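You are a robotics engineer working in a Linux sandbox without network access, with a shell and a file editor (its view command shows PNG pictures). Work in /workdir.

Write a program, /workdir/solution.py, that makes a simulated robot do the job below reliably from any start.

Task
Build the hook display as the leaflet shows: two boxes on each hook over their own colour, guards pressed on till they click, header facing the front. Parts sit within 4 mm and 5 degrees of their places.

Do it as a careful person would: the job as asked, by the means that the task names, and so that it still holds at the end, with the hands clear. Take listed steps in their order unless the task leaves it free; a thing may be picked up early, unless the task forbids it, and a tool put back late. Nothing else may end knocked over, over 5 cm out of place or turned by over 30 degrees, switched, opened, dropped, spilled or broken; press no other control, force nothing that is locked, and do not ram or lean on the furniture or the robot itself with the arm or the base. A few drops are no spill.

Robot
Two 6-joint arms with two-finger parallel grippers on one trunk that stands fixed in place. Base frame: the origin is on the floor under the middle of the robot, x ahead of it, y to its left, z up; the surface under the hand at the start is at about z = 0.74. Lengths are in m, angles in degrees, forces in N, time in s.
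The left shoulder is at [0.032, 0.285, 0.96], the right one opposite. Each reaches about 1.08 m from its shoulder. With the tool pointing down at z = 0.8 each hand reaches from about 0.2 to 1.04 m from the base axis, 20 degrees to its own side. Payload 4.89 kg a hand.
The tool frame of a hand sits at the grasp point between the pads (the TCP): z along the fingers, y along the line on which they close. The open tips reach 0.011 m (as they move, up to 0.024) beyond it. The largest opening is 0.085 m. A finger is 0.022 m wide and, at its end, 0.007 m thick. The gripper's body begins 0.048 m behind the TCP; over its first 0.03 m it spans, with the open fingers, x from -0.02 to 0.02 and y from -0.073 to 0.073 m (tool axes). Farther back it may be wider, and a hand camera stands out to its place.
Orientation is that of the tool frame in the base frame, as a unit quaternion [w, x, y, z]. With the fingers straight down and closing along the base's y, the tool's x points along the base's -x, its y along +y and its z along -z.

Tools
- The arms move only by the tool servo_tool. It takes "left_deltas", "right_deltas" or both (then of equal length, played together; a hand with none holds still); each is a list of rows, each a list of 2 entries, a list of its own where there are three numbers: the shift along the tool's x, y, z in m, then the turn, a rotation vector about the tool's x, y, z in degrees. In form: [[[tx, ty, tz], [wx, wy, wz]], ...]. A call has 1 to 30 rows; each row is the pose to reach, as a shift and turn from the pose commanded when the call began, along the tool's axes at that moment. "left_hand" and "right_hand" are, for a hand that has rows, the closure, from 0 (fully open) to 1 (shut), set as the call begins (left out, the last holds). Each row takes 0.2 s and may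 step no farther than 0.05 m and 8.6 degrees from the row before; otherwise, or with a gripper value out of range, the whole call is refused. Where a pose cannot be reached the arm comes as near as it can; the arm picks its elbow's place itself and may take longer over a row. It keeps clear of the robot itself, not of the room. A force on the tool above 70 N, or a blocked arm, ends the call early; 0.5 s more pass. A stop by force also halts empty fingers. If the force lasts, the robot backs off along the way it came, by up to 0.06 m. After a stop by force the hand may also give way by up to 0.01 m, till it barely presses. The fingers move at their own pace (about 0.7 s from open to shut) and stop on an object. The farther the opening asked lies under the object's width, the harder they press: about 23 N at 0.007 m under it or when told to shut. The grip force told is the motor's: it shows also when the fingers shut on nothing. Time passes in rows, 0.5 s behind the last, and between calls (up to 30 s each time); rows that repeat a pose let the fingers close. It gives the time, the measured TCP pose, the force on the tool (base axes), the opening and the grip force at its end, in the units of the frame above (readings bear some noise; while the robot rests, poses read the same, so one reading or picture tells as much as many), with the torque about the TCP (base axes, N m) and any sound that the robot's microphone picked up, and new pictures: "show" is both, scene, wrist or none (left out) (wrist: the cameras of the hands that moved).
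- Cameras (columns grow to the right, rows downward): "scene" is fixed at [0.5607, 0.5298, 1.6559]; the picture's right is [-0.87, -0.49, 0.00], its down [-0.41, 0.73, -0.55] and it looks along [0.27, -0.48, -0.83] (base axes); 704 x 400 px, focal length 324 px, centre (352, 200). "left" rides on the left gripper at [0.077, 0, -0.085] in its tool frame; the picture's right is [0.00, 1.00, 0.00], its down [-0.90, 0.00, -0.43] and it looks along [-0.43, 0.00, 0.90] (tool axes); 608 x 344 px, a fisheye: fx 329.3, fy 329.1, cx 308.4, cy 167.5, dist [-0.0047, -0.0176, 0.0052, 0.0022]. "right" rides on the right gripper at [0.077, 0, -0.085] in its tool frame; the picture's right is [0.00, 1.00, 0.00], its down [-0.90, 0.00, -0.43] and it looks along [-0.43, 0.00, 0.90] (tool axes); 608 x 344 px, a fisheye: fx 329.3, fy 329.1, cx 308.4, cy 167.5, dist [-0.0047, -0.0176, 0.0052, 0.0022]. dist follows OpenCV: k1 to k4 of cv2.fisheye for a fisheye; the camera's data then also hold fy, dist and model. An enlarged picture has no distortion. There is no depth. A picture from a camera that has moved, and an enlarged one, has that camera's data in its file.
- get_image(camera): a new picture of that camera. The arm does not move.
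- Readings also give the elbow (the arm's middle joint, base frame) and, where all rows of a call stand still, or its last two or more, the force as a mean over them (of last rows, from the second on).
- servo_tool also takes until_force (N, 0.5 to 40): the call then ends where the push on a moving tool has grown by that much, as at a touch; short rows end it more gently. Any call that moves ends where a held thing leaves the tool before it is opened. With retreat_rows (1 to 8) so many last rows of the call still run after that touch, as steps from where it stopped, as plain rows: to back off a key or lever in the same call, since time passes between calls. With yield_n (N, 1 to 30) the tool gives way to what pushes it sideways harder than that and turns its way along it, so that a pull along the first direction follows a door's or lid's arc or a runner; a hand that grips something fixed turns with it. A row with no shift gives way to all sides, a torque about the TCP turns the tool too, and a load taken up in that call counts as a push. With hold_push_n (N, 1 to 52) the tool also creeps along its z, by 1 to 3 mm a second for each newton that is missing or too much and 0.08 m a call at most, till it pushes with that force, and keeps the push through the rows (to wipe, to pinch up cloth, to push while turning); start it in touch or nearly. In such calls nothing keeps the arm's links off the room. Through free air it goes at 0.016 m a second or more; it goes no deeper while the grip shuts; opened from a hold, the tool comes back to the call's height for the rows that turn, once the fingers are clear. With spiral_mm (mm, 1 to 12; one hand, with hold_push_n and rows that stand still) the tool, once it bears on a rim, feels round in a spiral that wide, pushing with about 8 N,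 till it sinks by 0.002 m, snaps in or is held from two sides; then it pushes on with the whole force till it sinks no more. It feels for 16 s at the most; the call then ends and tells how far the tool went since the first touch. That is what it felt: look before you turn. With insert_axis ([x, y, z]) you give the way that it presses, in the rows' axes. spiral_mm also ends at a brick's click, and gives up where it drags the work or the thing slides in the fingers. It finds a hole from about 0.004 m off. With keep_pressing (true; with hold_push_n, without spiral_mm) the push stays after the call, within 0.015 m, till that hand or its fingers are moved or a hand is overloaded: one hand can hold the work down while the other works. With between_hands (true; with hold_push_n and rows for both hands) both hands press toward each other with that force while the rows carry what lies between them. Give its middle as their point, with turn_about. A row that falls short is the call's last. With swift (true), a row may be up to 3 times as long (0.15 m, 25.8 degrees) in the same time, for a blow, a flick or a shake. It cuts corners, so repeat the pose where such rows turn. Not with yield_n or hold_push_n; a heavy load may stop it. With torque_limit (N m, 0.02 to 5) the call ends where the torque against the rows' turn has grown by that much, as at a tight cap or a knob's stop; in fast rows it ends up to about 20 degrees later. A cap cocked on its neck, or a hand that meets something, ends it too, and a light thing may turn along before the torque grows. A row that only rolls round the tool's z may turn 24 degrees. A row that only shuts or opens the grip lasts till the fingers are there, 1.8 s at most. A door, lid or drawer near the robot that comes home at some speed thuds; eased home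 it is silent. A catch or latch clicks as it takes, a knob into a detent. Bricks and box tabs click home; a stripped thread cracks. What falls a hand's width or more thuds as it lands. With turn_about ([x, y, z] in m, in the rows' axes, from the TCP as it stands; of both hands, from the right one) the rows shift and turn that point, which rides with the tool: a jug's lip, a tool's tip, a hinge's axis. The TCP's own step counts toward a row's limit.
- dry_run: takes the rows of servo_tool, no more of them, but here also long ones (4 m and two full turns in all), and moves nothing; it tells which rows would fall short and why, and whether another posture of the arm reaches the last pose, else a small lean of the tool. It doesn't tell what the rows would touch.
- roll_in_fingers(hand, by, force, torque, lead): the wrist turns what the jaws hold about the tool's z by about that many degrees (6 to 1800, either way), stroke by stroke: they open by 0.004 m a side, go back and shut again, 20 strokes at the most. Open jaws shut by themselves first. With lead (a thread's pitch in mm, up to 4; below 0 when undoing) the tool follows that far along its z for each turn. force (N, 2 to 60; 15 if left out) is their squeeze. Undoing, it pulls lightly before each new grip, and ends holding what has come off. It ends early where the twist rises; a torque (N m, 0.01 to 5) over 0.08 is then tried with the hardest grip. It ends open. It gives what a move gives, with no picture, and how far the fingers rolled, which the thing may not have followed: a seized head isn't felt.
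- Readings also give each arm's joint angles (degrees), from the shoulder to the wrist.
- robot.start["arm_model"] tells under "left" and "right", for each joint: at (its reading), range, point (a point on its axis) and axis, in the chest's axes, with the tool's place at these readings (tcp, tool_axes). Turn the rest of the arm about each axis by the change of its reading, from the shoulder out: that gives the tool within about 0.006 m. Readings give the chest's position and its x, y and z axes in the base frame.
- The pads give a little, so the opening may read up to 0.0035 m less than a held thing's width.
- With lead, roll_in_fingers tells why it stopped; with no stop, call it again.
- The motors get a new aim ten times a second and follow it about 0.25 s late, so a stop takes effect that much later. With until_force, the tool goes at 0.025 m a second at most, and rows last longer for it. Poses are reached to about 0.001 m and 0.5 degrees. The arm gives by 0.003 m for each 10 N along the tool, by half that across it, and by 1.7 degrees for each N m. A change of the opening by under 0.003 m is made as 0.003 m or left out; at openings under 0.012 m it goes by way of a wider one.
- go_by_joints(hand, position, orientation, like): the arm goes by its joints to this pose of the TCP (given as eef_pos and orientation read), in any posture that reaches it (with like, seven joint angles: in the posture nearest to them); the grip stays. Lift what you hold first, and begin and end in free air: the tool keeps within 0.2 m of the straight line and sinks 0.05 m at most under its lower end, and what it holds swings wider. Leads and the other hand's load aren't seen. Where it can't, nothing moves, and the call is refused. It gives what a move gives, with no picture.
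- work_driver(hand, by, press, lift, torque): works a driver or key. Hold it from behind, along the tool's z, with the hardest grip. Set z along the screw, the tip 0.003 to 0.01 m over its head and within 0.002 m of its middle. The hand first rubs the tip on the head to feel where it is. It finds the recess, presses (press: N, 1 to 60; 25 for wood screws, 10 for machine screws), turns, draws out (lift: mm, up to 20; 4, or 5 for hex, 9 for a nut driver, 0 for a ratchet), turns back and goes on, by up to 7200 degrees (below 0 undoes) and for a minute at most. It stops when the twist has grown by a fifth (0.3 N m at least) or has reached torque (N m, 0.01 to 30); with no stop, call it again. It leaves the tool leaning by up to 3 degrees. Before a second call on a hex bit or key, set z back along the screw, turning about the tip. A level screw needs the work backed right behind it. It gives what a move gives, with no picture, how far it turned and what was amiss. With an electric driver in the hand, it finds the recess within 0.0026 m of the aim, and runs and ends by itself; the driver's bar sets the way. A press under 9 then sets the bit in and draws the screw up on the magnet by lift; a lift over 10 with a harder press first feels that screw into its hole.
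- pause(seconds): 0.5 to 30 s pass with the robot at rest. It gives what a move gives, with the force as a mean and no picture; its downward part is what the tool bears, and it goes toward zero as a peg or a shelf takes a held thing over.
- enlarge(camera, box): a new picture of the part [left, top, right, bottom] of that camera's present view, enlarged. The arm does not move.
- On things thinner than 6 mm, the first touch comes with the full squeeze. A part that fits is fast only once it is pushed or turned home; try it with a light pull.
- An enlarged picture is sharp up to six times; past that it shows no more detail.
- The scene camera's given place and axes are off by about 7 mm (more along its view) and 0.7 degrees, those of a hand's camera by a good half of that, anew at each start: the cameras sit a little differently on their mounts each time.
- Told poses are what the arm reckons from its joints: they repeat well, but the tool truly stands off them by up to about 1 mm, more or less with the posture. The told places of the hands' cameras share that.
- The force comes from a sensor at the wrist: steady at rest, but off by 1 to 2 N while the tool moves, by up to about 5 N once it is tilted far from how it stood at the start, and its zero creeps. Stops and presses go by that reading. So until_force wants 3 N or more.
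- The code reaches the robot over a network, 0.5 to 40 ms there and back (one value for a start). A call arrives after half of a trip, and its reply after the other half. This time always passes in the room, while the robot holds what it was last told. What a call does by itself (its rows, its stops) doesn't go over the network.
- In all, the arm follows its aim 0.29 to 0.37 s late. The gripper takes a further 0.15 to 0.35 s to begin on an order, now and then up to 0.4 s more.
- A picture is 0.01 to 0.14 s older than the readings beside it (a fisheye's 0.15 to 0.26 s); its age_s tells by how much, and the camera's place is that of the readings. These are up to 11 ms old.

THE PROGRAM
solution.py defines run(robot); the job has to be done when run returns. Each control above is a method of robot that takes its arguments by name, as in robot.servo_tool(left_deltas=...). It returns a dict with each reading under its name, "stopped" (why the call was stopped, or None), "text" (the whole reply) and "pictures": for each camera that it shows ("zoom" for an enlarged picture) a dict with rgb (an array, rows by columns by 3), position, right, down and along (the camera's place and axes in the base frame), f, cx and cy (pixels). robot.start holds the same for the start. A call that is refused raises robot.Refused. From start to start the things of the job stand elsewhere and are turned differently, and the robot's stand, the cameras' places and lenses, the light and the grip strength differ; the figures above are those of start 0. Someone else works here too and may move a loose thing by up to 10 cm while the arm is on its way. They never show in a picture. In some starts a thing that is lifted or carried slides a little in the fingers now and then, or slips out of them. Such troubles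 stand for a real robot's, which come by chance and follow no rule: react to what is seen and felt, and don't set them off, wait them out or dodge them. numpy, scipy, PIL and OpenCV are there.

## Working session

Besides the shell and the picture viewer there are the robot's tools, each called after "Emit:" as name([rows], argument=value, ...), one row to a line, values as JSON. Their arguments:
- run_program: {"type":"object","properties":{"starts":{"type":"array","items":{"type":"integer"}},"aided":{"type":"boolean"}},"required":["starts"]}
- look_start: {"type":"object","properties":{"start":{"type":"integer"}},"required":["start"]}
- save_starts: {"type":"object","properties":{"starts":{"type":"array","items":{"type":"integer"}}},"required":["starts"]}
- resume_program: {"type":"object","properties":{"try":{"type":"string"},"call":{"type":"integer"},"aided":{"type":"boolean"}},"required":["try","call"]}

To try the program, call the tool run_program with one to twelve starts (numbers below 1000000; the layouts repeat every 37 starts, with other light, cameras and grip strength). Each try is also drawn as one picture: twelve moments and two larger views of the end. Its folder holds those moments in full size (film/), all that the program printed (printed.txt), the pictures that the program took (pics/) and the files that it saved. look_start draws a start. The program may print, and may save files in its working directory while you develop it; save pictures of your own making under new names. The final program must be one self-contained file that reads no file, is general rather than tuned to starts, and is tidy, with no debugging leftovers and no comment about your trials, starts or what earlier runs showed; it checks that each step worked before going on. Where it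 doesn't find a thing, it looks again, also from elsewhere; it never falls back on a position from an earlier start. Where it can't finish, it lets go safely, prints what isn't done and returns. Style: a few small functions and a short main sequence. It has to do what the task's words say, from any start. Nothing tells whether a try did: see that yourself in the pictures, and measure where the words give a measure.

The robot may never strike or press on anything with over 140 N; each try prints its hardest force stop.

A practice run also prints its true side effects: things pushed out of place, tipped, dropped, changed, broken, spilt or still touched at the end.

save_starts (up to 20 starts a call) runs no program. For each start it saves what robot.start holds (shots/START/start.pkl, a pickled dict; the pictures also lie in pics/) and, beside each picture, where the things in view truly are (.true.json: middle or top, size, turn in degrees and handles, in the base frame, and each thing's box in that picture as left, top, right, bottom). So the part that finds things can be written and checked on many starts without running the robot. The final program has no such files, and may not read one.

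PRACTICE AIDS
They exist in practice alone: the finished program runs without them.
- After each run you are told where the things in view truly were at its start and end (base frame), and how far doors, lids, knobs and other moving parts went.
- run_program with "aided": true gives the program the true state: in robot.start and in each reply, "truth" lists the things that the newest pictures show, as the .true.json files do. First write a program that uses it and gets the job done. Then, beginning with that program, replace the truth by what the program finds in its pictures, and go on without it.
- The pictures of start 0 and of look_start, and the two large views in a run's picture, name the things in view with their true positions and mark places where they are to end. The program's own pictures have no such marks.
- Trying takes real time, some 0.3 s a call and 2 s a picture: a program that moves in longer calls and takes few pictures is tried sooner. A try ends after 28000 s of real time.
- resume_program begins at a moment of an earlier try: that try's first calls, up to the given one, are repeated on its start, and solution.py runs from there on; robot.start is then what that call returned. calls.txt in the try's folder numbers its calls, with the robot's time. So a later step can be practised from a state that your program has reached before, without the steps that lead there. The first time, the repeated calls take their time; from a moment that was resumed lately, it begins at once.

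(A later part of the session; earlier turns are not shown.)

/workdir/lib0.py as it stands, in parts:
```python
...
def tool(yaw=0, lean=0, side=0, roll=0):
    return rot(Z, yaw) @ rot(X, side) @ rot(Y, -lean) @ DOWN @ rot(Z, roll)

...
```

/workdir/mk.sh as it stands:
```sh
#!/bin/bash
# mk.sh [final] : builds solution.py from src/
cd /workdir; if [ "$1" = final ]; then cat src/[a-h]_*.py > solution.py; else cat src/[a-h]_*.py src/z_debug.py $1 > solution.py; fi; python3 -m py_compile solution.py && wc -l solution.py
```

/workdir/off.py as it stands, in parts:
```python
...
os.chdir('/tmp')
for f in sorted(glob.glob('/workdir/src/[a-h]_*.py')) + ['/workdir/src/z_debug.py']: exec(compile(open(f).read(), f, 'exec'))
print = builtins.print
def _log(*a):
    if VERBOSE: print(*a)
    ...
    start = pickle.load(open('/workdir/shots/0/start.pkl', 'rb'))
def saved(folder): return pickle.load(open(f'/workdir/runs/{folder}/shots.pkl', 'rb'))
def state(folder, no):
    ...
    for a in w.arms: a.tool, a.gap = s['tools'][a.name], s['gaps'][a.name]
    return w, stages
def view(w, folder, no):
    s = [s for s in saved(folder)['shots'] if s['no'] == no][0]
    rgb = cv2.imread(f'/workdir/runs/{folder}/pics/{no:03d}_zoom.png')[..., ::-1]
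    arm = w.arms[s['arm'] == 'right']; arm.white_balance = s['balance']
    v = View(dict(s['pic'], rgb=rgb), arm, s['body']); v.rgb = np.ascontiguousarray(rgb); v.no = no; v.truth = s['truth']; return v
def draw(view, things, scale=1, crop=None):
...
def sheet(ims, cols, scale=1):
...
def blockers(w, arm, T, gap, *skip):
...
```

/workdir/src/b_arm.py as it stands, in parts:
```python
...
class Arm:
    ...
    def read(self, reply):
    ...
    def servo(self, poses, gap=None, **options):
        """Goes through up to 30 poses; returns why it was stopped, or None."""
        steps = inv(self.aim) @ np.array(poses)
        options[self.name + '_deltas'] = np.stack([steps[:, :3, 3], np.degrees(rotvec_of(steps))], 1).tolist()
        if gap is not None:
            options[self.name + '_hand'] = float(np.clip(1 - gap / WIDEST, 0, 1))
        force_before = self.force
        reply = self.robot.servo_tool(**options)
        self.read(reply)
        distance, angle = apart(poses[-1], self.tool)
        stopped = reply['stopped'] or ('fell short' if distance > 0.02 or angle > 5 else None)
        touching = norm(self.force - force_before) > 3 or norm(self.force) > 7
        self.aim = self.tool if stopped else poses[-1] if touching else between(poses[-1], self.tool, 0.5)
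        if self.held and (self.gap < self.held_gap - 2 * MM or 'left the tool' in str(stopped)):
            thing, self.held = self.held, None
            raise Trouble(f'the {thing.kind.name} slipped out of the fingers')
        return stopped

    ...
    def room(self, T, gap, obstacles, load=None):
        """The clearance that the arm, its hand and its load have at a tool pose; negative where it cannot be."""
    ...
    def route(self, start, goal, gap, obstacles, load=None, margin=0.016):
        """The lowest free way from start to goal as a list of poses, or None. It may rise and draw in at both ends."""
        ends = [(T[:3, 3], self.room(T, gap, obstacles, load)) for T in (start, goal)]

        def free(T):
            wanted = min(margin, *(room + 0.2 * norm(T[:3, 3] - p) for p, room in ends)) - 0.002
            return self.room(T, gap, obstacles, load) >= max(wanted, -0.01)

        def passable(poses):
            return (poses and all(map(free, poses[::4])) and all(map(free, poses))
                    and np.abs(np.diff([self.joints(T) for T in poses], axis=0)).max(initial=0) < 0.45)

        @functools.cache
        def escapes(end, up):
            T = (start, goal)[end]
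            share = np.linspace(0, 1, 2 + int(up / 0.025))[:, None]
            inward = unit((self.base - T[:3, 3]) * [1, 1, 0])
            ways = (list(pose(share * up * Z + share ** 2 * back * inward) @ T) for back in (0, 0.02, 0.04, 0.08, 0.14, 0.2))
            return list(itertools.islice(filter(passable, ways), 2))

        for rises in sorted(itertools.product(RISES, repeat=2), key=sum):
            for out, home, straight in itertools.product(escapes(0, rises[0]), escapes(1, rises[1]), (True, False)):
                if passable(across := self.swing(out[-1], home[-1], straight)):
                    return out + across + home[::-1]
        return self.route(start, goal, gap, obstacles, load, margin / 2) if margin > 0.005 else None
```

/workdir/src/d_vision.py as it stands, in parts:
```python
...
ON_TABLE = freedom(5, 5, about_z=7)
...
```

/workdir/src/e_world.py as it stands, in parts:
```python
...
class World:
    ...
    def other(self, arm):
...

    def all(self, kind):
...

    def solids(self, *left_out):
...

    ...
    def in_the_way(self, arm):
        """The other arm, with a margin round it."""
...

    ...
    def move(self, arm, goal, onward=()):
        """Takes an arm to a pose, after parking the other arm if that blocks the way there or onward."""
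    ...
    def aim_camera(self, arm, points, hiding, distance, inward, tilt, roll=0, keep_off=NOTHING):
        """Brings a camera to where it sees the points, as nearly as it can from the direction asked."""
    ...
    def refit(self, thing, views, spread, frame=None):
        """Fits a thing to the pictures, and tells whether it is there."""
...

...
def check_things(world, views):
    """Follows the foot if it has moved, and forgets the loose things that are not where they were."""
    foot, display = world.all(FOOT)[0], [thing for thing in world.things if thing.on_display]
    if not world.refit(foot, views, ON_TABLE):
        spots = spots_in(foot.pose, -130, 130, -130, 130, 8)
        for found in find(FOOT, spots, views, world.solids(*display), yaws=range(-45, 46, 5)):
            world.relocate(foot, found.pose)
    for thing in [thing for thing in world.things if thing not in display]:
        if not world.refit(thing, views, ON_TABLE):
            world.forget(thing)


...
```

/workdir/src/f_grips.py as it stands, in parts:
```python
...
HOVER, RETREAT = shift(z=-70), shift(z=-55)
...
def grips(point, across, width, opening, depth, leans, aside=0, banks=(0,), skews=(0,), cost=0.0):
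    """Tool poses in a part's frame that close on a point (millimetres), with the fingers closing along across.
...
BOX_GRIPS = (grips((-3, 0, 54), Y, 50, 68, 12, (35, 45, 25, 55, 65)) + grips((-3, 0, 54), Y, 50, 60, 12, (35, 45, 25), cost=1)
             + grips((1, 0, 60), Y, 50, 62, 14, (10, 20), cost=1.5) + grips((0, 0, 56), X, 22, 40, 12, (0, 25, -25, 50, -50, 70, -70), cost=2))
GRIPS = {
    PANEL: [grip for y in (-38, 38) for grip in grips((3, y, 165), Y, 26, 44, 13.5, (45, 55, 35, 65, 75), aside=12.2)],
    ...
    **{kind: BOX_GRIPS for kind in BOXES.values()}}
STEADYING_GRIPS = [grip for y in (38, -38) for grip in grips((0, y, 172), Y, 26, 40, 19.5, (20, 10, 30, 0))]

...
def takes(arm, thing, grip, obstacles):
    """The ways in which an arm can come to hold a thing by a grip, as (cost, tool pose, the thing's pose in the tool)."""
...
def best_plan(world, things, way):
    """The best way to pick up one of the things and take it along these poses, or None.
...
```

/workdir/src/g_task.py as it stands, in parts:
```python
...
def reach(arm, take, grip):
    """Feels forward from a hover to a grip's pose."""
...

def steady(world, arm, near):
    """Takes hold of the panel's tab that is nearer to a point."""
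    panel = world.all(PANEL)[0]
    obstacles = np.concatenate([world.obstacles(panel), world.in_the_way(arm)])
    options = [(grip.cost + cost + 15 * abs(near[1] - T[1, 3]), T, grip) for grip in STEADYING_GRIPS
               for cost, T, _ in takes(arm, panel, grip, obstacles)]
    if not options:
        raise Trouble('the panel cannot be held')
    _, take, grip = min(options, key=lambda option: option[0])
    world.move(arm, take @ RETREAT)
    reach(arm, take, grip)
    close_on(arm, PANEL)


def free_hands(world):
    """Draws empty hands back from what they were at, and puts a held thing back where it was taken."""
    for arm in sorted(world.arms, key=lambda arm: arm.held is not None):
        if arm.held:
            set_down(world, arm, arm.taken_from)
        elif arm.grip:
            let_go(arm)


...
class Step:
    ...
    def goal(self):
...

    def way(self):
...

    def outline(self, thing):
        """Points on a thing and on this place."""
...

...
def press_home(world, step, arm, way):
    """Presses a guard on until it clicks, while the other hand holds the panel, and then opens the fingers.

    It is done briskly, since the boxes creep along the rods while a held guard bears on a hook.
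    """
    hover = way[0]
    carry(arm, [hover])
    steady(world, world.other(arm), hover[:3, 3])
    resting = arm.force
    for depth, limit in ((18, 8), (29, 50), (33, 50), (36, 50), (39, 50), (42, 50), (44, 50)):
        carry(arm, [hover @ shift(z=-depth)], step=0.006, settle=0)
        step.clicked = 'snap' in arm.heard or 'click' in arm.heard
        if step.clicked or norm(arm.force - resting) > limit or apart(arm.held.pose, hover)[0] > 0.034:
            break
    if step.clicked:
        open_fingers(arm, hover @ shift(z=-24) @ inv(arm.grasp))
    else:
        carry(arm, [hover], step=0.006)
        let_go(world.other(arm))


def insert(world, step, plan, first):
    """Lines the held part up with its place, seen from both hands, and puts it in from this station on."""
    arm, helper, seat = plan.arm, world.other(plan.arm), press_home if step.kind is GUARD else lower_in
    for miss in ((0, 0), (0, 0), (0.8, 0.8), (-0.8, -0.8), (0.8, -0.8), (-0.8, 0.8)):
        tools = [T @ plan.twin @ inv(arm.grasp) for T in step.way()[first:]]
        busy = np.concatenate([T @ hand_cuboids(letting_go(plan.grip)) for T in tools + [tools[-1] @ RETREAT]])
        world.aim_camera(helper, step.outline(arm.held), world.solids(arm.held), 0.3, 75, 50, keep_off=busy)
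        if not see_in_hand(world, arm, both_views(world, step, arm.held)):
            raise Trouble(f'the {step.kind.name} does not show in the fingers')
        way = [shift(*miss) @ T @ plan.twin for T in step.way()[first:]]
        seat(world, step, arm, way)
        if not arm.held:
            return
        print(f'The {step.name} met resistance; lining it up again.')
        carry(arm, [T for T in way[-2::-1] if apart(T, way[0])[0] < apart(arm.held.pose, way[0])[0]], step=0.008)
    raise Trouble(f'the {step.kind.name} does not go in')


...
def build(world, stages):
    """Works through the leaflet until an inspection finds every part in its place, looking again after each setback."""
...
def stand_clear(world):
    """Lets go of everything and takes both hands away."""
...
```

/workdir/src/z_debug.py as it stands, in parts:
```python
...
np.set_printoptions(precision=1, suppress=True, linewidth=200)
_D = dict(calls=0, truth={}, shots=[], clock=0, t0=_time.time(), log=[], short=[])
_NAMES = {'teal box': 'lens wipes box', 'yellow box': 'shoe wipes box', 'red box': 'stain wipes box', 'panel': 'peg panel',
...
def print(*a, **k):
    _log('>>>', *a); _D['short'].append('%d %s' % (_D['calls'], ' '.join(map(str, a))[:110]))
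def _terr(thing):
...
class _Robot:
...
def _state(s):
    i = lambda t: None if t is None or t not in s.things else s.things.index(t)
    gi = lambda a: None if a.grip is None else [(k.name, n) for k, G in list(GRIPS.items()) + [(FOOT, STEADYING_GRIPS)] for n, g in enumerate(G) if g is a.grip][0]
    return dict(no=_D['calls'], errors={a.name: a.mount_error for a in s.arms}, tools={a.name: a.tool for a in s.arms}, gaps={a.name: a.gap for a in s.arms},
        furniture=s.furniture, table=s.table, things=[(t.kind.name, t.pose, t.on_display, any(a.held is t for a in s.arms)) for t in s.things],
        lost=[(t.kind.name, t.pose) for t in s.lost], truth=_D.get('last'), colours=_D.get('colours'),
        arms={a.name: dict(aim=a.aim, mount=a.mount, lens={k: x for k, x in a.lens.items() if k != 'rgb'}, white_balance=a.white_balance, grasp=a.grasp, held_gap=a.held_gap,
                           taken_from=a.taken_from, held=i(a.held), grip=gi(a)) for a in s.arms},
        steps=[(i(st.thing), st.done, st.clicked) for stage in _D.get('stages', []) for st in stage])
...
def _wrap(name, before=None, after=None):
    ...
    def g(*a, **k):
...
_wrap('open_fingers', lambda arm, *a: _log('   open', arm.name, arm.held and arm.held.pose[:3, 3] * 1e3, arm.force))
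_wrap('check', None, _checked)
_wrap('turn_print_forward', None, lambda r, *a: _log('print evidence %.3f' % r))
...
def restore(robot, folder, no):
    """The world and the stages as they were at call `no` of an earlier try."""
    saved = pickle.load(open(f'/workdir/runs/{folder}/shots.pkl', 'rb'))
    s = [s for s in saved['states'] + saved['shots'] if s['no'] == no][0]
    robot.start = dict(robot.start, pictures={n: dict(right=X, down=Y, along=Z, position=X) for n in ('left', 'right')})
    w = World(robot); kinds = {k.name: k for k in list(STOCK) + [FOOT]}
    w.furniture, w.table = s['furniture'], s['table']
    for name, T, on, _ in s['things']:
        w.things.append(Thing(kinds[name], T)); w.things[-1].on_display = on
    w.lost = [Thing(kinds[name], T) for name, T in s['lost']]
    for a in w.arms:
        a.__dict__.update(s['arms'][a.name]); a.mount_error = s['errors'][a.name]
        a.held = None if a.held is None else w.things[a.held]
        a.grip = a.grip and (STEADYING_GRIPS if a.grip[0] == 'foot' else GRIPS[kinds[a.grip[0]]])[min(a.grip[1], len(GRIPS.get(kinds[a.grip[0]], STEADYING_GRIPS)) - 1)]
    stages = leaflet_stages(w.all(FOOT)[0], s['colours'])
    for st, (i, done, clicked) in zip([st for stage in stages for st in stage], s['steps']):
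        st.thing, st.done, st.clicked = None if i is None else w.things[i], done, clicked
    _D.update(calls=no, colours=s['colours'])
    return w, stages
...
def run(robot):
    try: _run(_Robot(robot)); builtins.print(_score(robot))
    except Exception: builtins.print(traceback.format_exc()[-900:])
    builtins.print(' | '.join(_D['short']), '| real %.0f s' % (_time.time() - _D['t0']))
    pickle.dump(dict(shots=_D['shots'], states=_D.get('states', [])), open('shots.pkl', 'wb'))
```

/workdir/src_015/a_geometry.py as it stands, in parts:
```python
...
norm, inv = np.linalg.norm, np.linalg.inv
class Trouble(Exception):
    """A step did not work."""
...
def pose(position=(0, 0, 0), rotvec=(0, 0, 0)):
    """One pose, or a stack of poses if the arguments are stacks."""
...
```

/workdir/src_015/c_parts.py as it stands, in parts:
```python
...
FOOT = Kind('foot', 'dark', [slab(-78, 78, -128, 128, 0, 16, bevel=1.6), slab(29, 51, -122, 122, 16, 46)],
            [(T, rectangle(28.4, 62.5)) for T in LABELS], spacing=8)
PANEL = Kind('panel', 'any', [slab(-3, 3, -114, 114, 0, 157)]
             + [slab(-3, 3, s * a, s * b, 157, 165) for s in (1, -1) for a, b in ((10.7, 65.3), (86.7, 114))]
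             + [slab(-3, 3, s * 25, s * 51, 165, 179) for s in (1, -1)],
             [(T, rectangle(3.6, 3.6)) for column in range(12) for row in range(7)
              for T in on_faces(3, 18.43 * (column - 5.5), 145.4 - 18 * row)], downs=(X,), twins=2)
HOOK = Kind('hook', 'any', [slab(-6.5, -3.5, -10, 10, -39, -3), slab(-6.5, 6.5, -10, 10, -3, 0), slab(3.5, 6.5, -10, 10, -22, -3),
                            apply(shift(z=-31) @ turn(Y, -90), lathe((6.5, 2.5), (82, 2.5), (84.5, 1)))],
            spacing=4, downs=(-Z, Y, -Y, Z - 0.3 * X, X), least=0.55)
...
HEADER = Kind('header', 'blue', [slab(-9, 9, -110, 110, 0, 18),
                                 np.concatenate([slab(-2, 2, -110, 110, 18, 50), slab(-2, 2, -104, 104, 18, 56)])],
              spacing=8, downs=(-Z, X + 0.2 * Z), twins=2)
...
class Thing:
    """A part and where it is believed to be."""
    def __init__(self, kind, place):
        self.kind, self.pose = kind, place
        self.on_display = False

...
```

View /workdir/v/m.png

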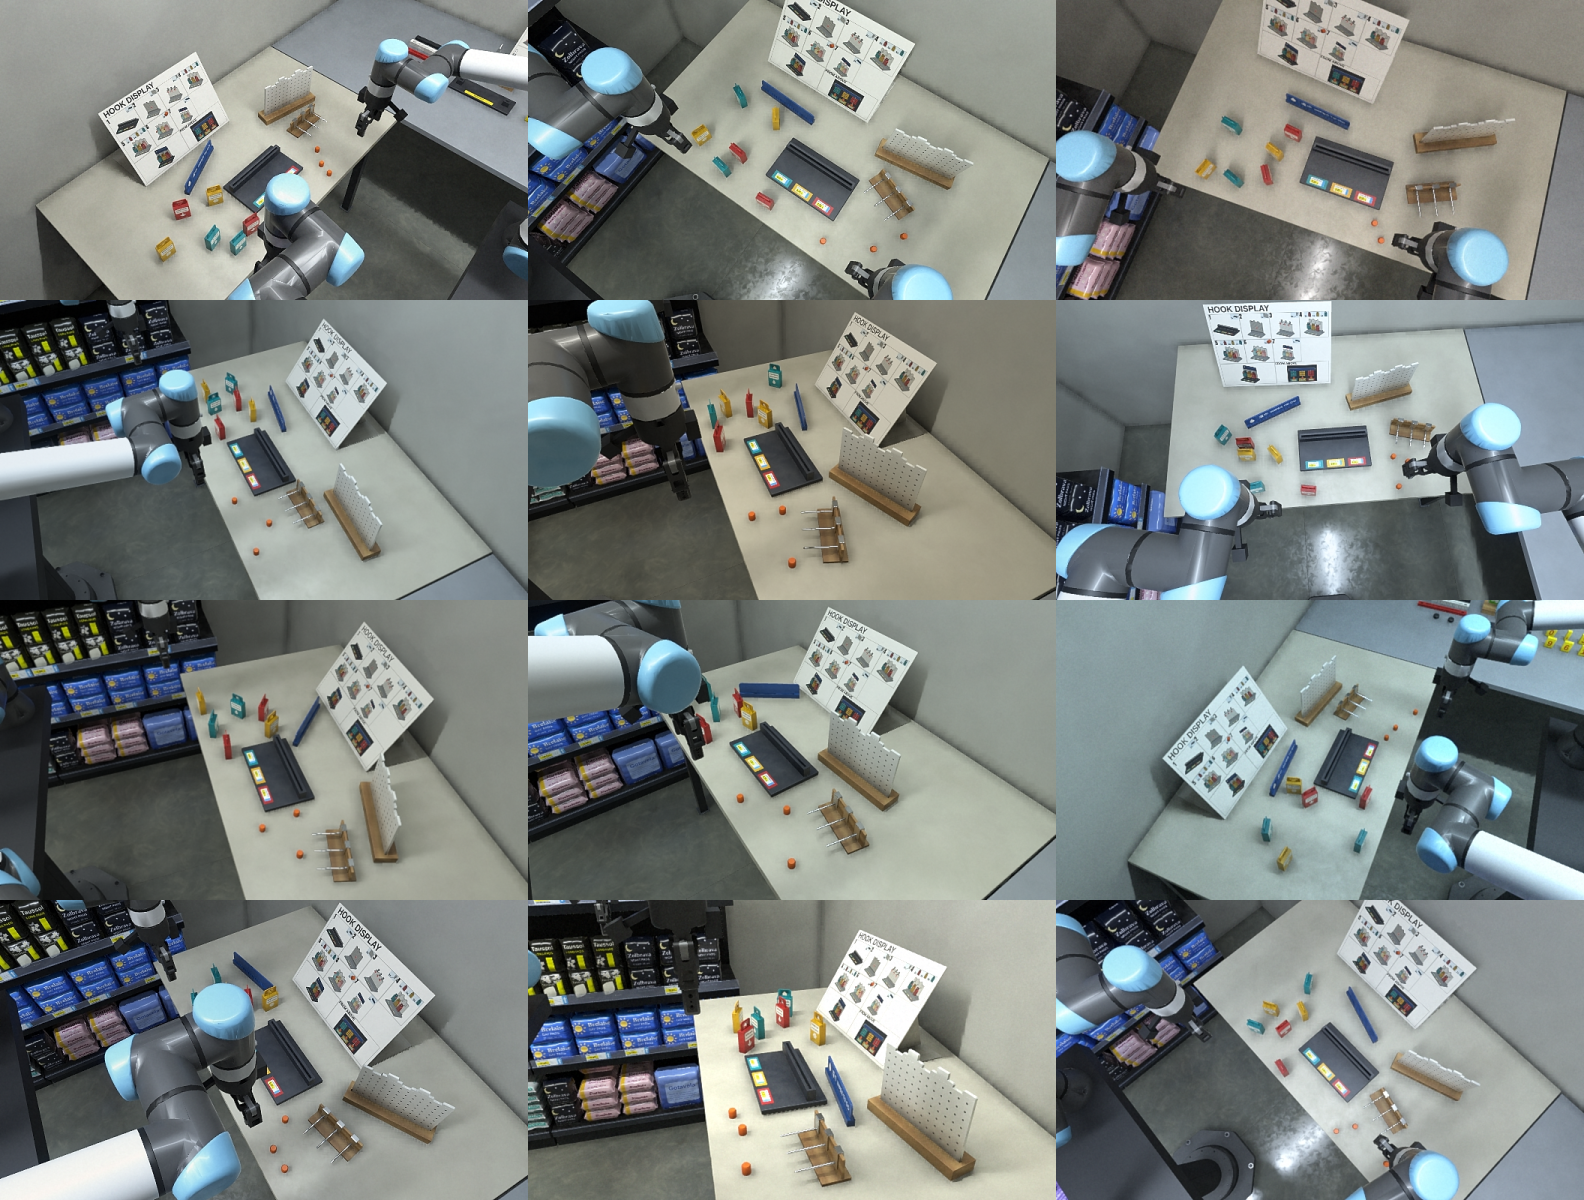

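```bash
cd /workdir && for r in 017_start10 017_start40 017_start38 015_start1; do ls runs/$r/pics/*zoom.png | wc -l; ls runs/$r/pics/*zoom.png | sed 's/.*\///; s/_zoom.png//' | tr '\n' ' ' | cut -c1-420; echo; done; du -sh runs; df -h /workdir | tail -1
```

```text
244
005 010 013 016 020 022 025 029 032 036 041 043 047 051 064 065 071 072 075 088 089 094 095 099 109 110 116 117 120 129 130 136 137 140 151 152 157 158 162 172 173 178 179 183 193 194 199 200 204 212 213 219 220 223 233 234 239 240 244 252 253 259 260 263 275 276 291 292 295 306 307 322 323 326 336 337 352 353 356 366 373 385 386 388 397 399 401 404 408 410 413 415 418 420 423 426 428 431 433 435 438 440 444 446 449 

252
005 010 013 016 020 022 025 029 032 036 040 043 047 051 064 065 071 072 075 087 088 094 095 099 109 110 116 117 120 131 132 137 138 142 152 153 159 160 163 173 174 180 181 184 194 195 201 202 205 214 215 220 221 225 233 234 240 241 244 253 254 259 260 266 276 277 293 294 298 308 309 324 325 328 339 340 355 356 359 371 372 377 378 382 392 393 398 399 403 405 408 410 414 417 419 422 425 427 431 433 436 438 441 443 445 

190
005 011 013 016 020 022 025 029 032 036 041 043 047 051 065 067 070 075 078 081 085 087 091 093 097 108 110 113 117 120 122 126 128 132 134 138 149 151 153 158 161 164 167 169 173 175 178 189 191 194 198 200 202 206 208 211 214 217 228 230 232 236 240 242 245 247 251 253 256 267 269 271 275 277 279 283 285 288 290 293 304 306 308 313 316 318 321 323 327 329 332 342 344 347 351 353 355 358 360 364 366 369 379 382 384 

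83
005 010 013 016 020 022 025 029 032 036 041 043 047 051 064 065 071 072 075 088 089 094 095 099 109 110 116 117 120 131 132 137 138 142 152 153 159 160 163 173 174 180 181 184 194 195 201 202 205 214 215 220 221 225 233 234 240 241 244 253 254 259 260 265 275 276 299 300 303 314 315 336 337 340 350 351 372 373 377 388 389 394 395 

937M	runs
/dev/vda        252G  2.4G   79G   3% /
```

```bash
cd /workdir && python3 - <<'E'
s=open('off.py').read()
s=s.replace("""    s = [s for s in saved(folder)['shots'] if s['no'] == no][0]
    rgb = cv2.imread(f'/workdir/runs/{folder}/pics/{no:03d}_zoom.png')[..., ::-1]
""","""    shots = saved(folder)['shots']; i = [s['no'] for s in shots].index(no); s = shots[i]
    files = sorted(glob.glob(f'/workdir/runs/{folder}/pics/*_zoom.png'), key=lambda f: int(f.split('/')[-1].split('_')[0]))
    rgb = cv2.imread(files[i - len(shots)])[..., ::-1]
""").replace("def saved(folder)","@functools.cache\ndef saved(folder)")
s+='''def grid(ims, cols, width=520):
    ims = [cv2.resize(im, (width, int(width * im.shape[0] / im.shape[1])), interpolation=cv2.INTER_AREA) for im in ims]
    h = max(i.shape[0] for i in ims); sheet([np.pad(i, ((0, h - i.shape[0]), (0, 0), (0, 0))) for i in ims], cols)
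'''
open('off.py','w').write(s)
exec(s)
ims=[]
for f,nos in (('017_start10',(342,343)),('017_start40',(334,335))):
    for n in nos:
        w,st=state(f,n); v=view(w,f,n); im=draw(v,[t for t in w.things if t.kind in (PANEL,HEADER)] ); print(im.shape); ims.append(im)
grid(ims,2,560)
E
```

```text
(608, 608, 3)
(608, 608, 3)
(608, 608, 3)
(608, 608, 3)
```

View /workdir/v/m.png

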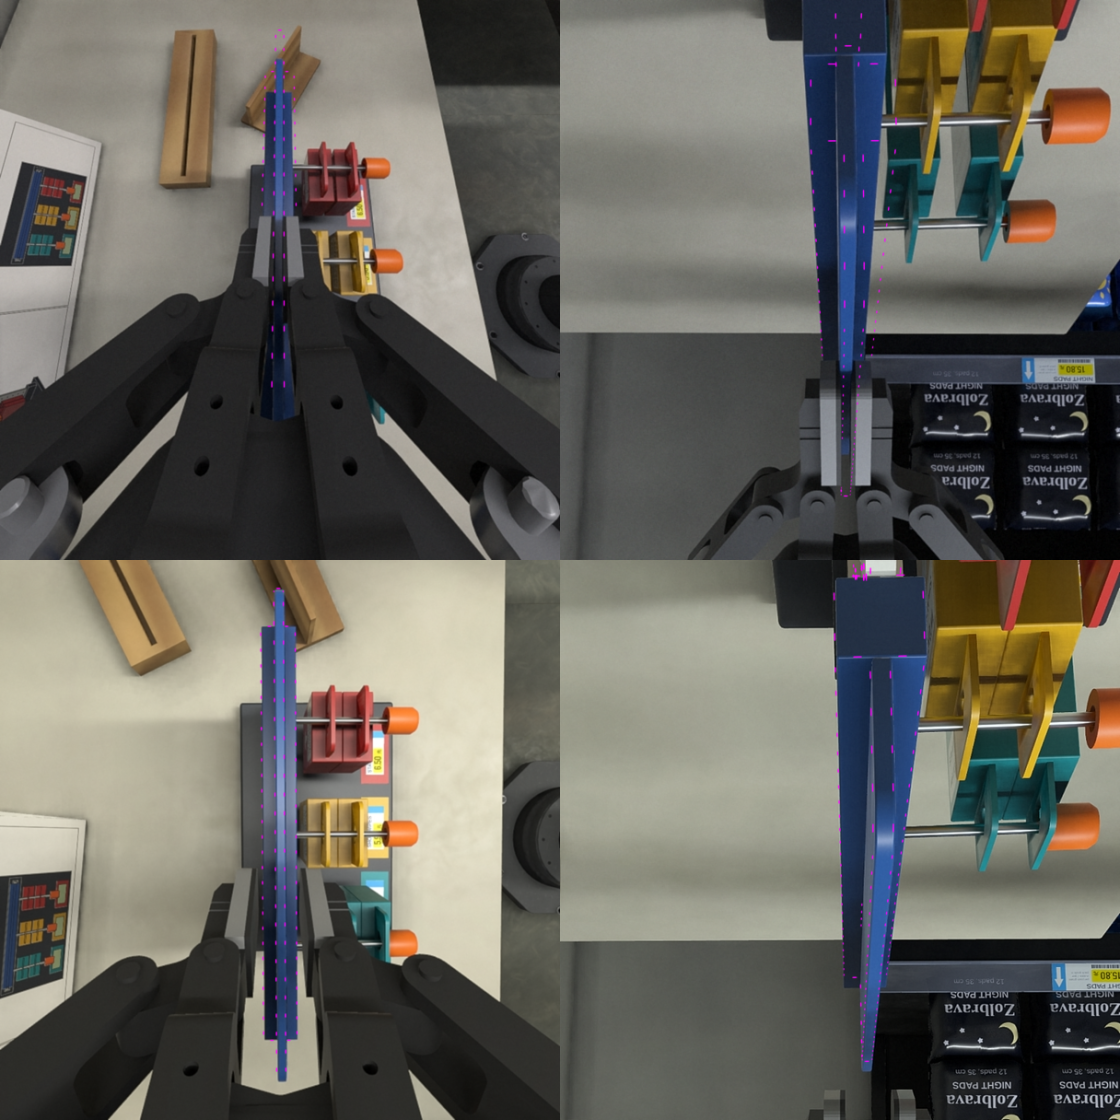

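```bash
cd /workdir && cat > sub.py <<'E'
def sub(path, old, new, count=1):
    path='/workdir/src/'+path; s=open(path).read(); assert s.count(old)>=1,(path,old); open(path,'w').write(s.replace(old,new,count))
def cut(path, start, end, new):
    path='/workdir/src/'+path; s=open(path).read(); a=s.index(start); b=s.index(end,a) if end else len(s); open(path,'w').write(s[:a]+new+s[b:])
E
python3 - <<'E'
exec(open('/workdir/sub.py').read())
sub('f_grips.py',"grips((1, 0, 60), Y, 50, 62, 14, (10, 20), cost=1.5) + grips((0, 0, 56), X, 22, 40, 12, (0, 25, -25, 50, -50, 70, -70), cost=2))",
"grips((0, 0, 56), X, 22, 40, 12, (0, 25, -25, 50, -50, 70, -70), cost=2)\n             + grips((0, 0, 83), Y, 44, 56, 16, (20, 30, 10, 40), cost=2.5))")
cut('f_grips.py','STEADYING_GRIPS =','\n',"BACKSTOPS = grips((8, 0, -14), Y, 0, 0, 21, (0, -10, -20, -30), aside=11)")
cut('g_task.py','def steady','def free_hands','''def back_up(world, arm, hook):
    """Puts the shut fingers just behind a hook, where they take the push on its rod."""
    obstacles = np.concatenate([world.obstacles(hook), world.in_the_way(arm)])
    options = [(grip.cost + cost, T, grip) for grip in BACKSTOPS for cost, T, _ in takes(arm, hook, grip, obstacles)]
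    if not options:
        raise Trouble('the panel cannot be backed up')
    _, take, grip = min(options, key=lambda option: option[0])
    world.move(arm, take @ RETREAT)
    reach(arm, take, grip)


''')
sub('g_task.py',"steady(world, world.other(arm), hover[:3, 3])","back_up(world, world.other(arm), step.base.thing)")
sub('g_task.py',"while the other hand holds the panel","against the other hand")
sub('g_task.py',"        world.aim_camera(helper, step.outline(arm.held), world.solids(arm.held), 0.3, 75, 50, keep_off=busy)",
"        direction = (25, 62) if step.kind is HEADER else (75, 50)\n        world.aim_camera(helper, step.outline(arm.held), world.solids(arm.held), 0.3, *direction, keep_off=busy)")
sub('b_arm.py',"            thing, self.held = self.held, None\n","            thing, self.held = self.held, None\n            thing.dropped = True\n")
sub('c_parts.py',"self.on_display = False","self.on_display = self.dropped = False")
sub('e_world.py',"        if not world.refit(thing, views, ON_TABLE):\n            world.forget","        if thing.dropped or not world.refit(thing, views, ON_TABLE):\n            world.forget")
s=open('/workdir/src/z_debug.py').read().replace('STEADYING_GRIPS','BACKSTOPS')
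s=s.replace("builtins.print(' | '.join(_D['short']),","builtins.print(' | '.join(_D['short'])[:520], '...', _D['short'][-1:] if len(' | '.join(_D['short'])) > 520 else '',")
s=s.replace("''.join","''.join").replace("_D['short'].append('%d %s' % (_D['calls'], ' '.join(map(str, a))[:110]))","_D['short'].append('%d %s' % (_D['calls'], ' '.join(map(str, a)).replace('Setback: the ', '!').replace(' out of the fingers', '')[:70]))")
s=s.replace("things=[(t.kind.name, t.pose, t.on_display, any(a.held is t for a in s.arms)) for t in s.things]","things=[(t.kind.name, t.pose, t.on_display, t.dropped) for t in s.things]")
s=s.replace("for name, T, on, _ in s['things']:\n        w.things.append(Thing(kinds[name], T)); w.things[-1].on_display = on","for name, T, on, dropped in s['things']:\n        w.things.append(Thing(kinds[name], T)); w.things[-1].on_display = on; w.things[-1].dropped = dropped and folder > '018'")
open('/workdir/src/z_debug.py','w').write(s)
exec(open('/workdir/off.py').read())
w,st=state('017_start2',362)
for step in st[2]+st[3]:
    p=best_plan(w,[step.thing],step.way()[-2:-1]+[step.goal()]); print(step.name,p and (p.arm.name,[g is p.grip for g in BOX_GRIPS].index(True),round(p.cost,1)))
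for n in (240,270,299):
    w,st=state('017_start40',n); arm=w.arms[0]; hook=min(w.all(HOOK),key=lambda h:abs(h.pose[1,3]-w.arms[1].tool[1,3]))
    obs=np.concatenate([w.obstacles(hook),w.in_the_way(arm)])
    print([(i,round(c,1)) for i,g in enumerate(BACKSTOPS) for c,T,_ in takes(arm,hook,g,obs)], blockers(w,arm,hook.pose@BACKSTOPS[0].taken,0))
E
```

```text
rear teal box ('right', 30, np.float64(3.7))
rear yellow box ('right', 30, np.float64(4.2))
rear red box ('right', 30, np.float64(3.6))
front teal box ('right', 30, np.float64(3.7))
front yellow box ('right', 30, np.float64(3.6))
front red box ('right', 36, np.float64(4.8))
[] [('hook', np.float64(1.5), 6)]
[] unreachable
[] unreachable
```

```bash
cd /workdir && python3 - <<'E'
exec(open('/workdir/sub.py').read())
cut('f_grips.py','BACKSTOPS =','\n',"BACKSTOPS = grips((8, 0, -13), Y, 0, 0, 20, (0, -10, -20, -30), aside=11)")
exec(open('/workdir/off.py').read())
for f,nos in (('017_start40',(240,270,299)),('017_start10',None),('017_start2',None)):
  L=open(f'/workdir/runs/{f}/log.txt').read().split('\n')
  nos=[int(l.split()[0]) for i,l in enumerate(L[:-1]) if 'refit guard' in l and L[i+1].split()[2:3]==['guard']]
  for n in nos:
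    w,st=state(f,n); R=[a for a in w.arms if a.held][0]; arm=w.other(R); hook=min(w.all(HOOK),key=lambda h:abs(h.pose[1,3]-R.tool[1,3]))
    obs=np.concatenate([w.obstacles(hook),w.in_the_way(arm)])
    print(f,n,arm.name,[(i,round(c,1)) for i,g in enumerate(BACKSTOPS) for c,T,_ in takes(arm,hook,g,obs)], [(blockers(w,arm,hook.pose@g.taken,0,hook),round(1e3*arm.room(hook.pose@g.taken,0,w.in_the_way(arm)))) for g in BACKSTOPS[:4]])
E
```

```text
017_start40 240 left [] [([], 22), ([], 22), ('unreachable', -1000), ('unreachable', -1000)]
017_start40 270 left [] [('unreachable', -1000), ('unreachable', -1000), ('unreachable', -1000), ('unreachable', -1000)]
017_start40 299 left [] [('unreachable', -1000), ('unreachable', -1000), ('unreachable', -1000), ('unreachable', -1000)]
017_start10 239 left [] [('unreachable', -1000), ('unreachable', -1000), ('unreachable', -1000), ('unreachable', -1000)]
017_start10 268 left [] [('unreachable', -1000), ('unreachable', -1000), ('unreachable', -1000), ('unreachable', -1000)]
017_start10 297 left [] [('unreachable', -1000), ('unreachable', -1000), ('unreachable', -1000), ('unreachable', -1000)]
017_start2 242 left [] [('unreachable', -1000), ('unreachable', -1000), ('unreachable', -1000), ('unreachable', -1000)]
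017_start2 271 left [] [('unreachable', -1000), ('unreachable', -1000), ('unreachable', -1000), ('unreachable', -1000)]
017_start2 300 left [] [('unreachable', -1000), ('unreachable', -1000), ('unreachable', -1000), ('unreachable', -1000)]
```

```bash
cd /workdir && python3 - <<'E'
exec(open('/workdir/sub.py').read())
cut('f_grips.py','BACKSTOPS =','\n',"BACKSTOPS = grips((6.5, 0, 0), Y, 0, 0, 11, (12, 20, 28, 36), aside=12.3, banks=(0, 15, -15))")
exec(open('/workdir/off.py').read())
for f,nos in (('017_start40',(240,270,299)),('017_start10',None),('017_start2',None)):
  L=open(f'/workdir/runs/{f}/log.txt').read().split('\n')
  nos=[int(l.split()[0]) for i,l in enumerate(L[:-1]) if 'refit guard' in l and L[i+1].split()[2:3]==['guard']]
  for n in nos:
    w,st=state(f,n); R=[a for a in w.arms if a.held][0]; arm=w.other(R); hook=min(w.all(HOOK),key=lambda h:abs(h.pose[1,3]-R.tool[1,3]))
    obs=np.concatenate([w.obstacles(hook),w.in_the_way(arm)])
    print(f,n,arm.name,[(i,float(round(c,1))) for i,g in enumerate(BACKSTOPS) for c,T,_ in takes(arm,hook,g,obs)])
print([(blockers(w,arm,hook.pose@g.taken,0),round(1e3*arm.room(hook.pose@g.taken,0,w.in_the_way(arm)))) for g in BACKSTOPS[::6]])
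E
```

```text
017_start40 240 left [(0, 1.0), (2, 1.4), (3, 1.0), (5, 1.4), (6, 1.8), (8, 3.3), (9, 1.8), (11, 3.3), (12, 2.2), (14, 16.2), (15, 2.2), (17, 16.2), (20, 24.4), (21, 2.2), (23, 24.4)]
017_start40 270 left [(0, 1.2), (3, 1.2), (6, 1.9), (9, 1.9)]
017_start40 299 left [(6, 1.3), (9, 1.3), (12, 1.9), (15, 1.9), (21, 1.9), (22, 14.7)]
017_start10 239 left [(2, 1.5), (5, 1.5), (6, 2.0), (8, 3.7), (9, 2.0), (11, 3.7), (12, 2.0), (14, 16.1), (15, 2.0), (17, 16.1), (20, 30.1), (21, 2.0), (23, 30.1)]
017_start10 268 left [(12, 1.8), (15, 1.8), (21, 1.8)]
017_start10 297 left []
017_start2 242 left [(0, 1.2), (2, 1.5), (3, 1.2), (5, 1.5), (6, 1.7), (8, 4.0), (9, 1.7), (11, 4.0), (12, 1.7), (14, 10.7), (15, 1.7), (17, 10.7), (21, 2.0)]
017_start2 271 left [(6, 1.6), (9, 1.6), (12, 1.6), (15, 1.6), (21, 1.6)]
017_start2 300 left [(12, 2.4), (15, 2.4), (21, 2.4)]
[('unreachable', -1000), ('unreachable', -1000), ([('hook', np.float64(1.3), 6)], 13), ([('hook', np.float64(1.3), 0)], -8)]
```

```bash
cd /workdir && python3 - <<'E'
exec(open('/workdir/sub.py').read())
cut('f_grips.py','BACKSTOPS =','\n',"""BACKSTOPS = {kind: [grip for point in points for grip in grips(point, Y, 0, 0, 11, (12, 20, 28, 36), 12.3, (0, 15, -15, 30, -30))]
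             for kind, points in ((HOOK, [(6.5, 0, 0)]), (PANEL, [(3, 38, 179), (3, -38, 179)]))}""")
cut('g_task.py','def back_up','    if not options','''def back_up(world, arm, hook):
    """Puts the shut fingers just behind a hook, or else behind a tab near it, where they take the push on its rod."""
    options = [(grip.cost + cost + 80 * abs((inv(hook.pose) @ T)[1, 3]), T, grip)
               for thing in (hook, world.all(PANEL)[0]) for grip in BACKSTOPS[thing.kind]
               for cost, T, _ in takes(arm, thing, grip, np.concatenate([world.obstacles(thing), world.in_the_way(arm)]))]
''')
s=open('/workdir/src/z_debug.py').read().replace('[(FOOT, BACKSTOPS)]','[(FOOT, _BS)]').replace('(BACKSTOPS if','(_BS if').replace(', BACKSTOPS))',', _BS))').replace("_D = dict(","_BS = sum(BACKSTOPS.values(), [])\n_D = dict(",1)
s=s.replace("_wrap('check', None","_wrap('back_up', None, lambda r, w, arm, hook: _log('   backstop', arm.name, [g is arm.grip for g in _BS].index(True), arm.force))\n_wrap('check', None")
open('/workdir/src/z_debug.py','w').write(s)
exec(open('/workdir/off.py').read())
for f,nos in (('017_start40',(240,270,299)),('017_start10',None),('017_start2',None)):
  L=open(f'/workdir/runs/{f}/log.txt').read().split('\n')
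  nos=[int(l.split()[0]) for i,l in enumerate(L[:-1]) if 'refit guard' in l and L[i+1].split()[2:3]==['guard']]
  for n in nos:
    w,st=state(f,n); R=[a for a in w.arms if a.held][0]; arm=w.other(R); hook=min(w.all(HOOK),key=lambda h:abs(h.pose[1,3]-R.tool[1,3]))
    o=sorted((round(float(grip.cost + cost + 80 * abs((inv(hook.pose) @ T)[1, 3])),1), [g is grip for g in _BS].index(True))
               for thing in (hook, w.all(PANEL)[0]) for grip in BACKSTOPS[thing.kind]
               for cost, T, _ in takes(arm, thing, grip, np.concatenate([w.obstacles(thing), w.in_the_way(arm)])))
    print(f,n,len(o),o[:3])
E
cat > exp.py <<'E'

def _run(robot):
    w, stages = restore(robot, FROM[0], FROM[1])
    build(w, stages); stand_clear(w); print([s.name for st in stages for s in st if not s.done])
FROM = ('017_start10', 223)
E
grep -n "PICK guard" runs/017_start10/log.txt runs/017_start40/log.txt | cut -c1-80;  ./mk.sh exp.py
```

```text
017_start40 240 62 [(1.0, 0), (1.4, 5), (1.9, 10)]
017_start40 270 39 [(1.2, 0), (1.6, 5), (2.1, 10)]
017_start40 299 51 [(1.5, 10), (1.9, 15), (2.2, 20)]
017_start10 239 41 [(2.1, 2), (2.1, 10), (2.3, 20)]
017_start10 268 29 [(2.1, 20), (2.5, 25), (2.6, 35)]
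017_start10 297 26 [(3.5, 110), (3.9, 115), (4.1, 102)]
017_start2 242 53 [(1.2, 0), (1.6, 5), (1.8, 10)]
017_start2 271 43 [(1.7, 10), (1.9, 20), (2.1, 15)]
017_start2 300 41 [(2.7, 20), (3.1, 25), (3.3, 35)]
runs/017_start10/log.txt:102:224 434s PICK guard right grip 0 cost 1.7 [ 700.6 -
runs/017_start10/log.txt:116:254 491s PICK guard right grip 0 cost 1.5 [ 748.9 -
runs/017_start10/log.txt:130:283 540s PICK guard right grip 0 cost 1.4 [ 758.4 -
runs/017_start40/log.txt:102:224 438s PICK guard right grip 0 cost 2.1 [ 676.9 -
runs/017_start40/log.txt:117:256 503s PICK guard right grip 0 cost 1.8 [ 635.4 -
runs/017_start40/log.txt:131:285 556s PICK guard right grip 0 cost 1.6 [ 675.9 -
1657 solution.py
```

```bash
cd /workdir && ./mk.sh
```

```text
1652 solution.py
```

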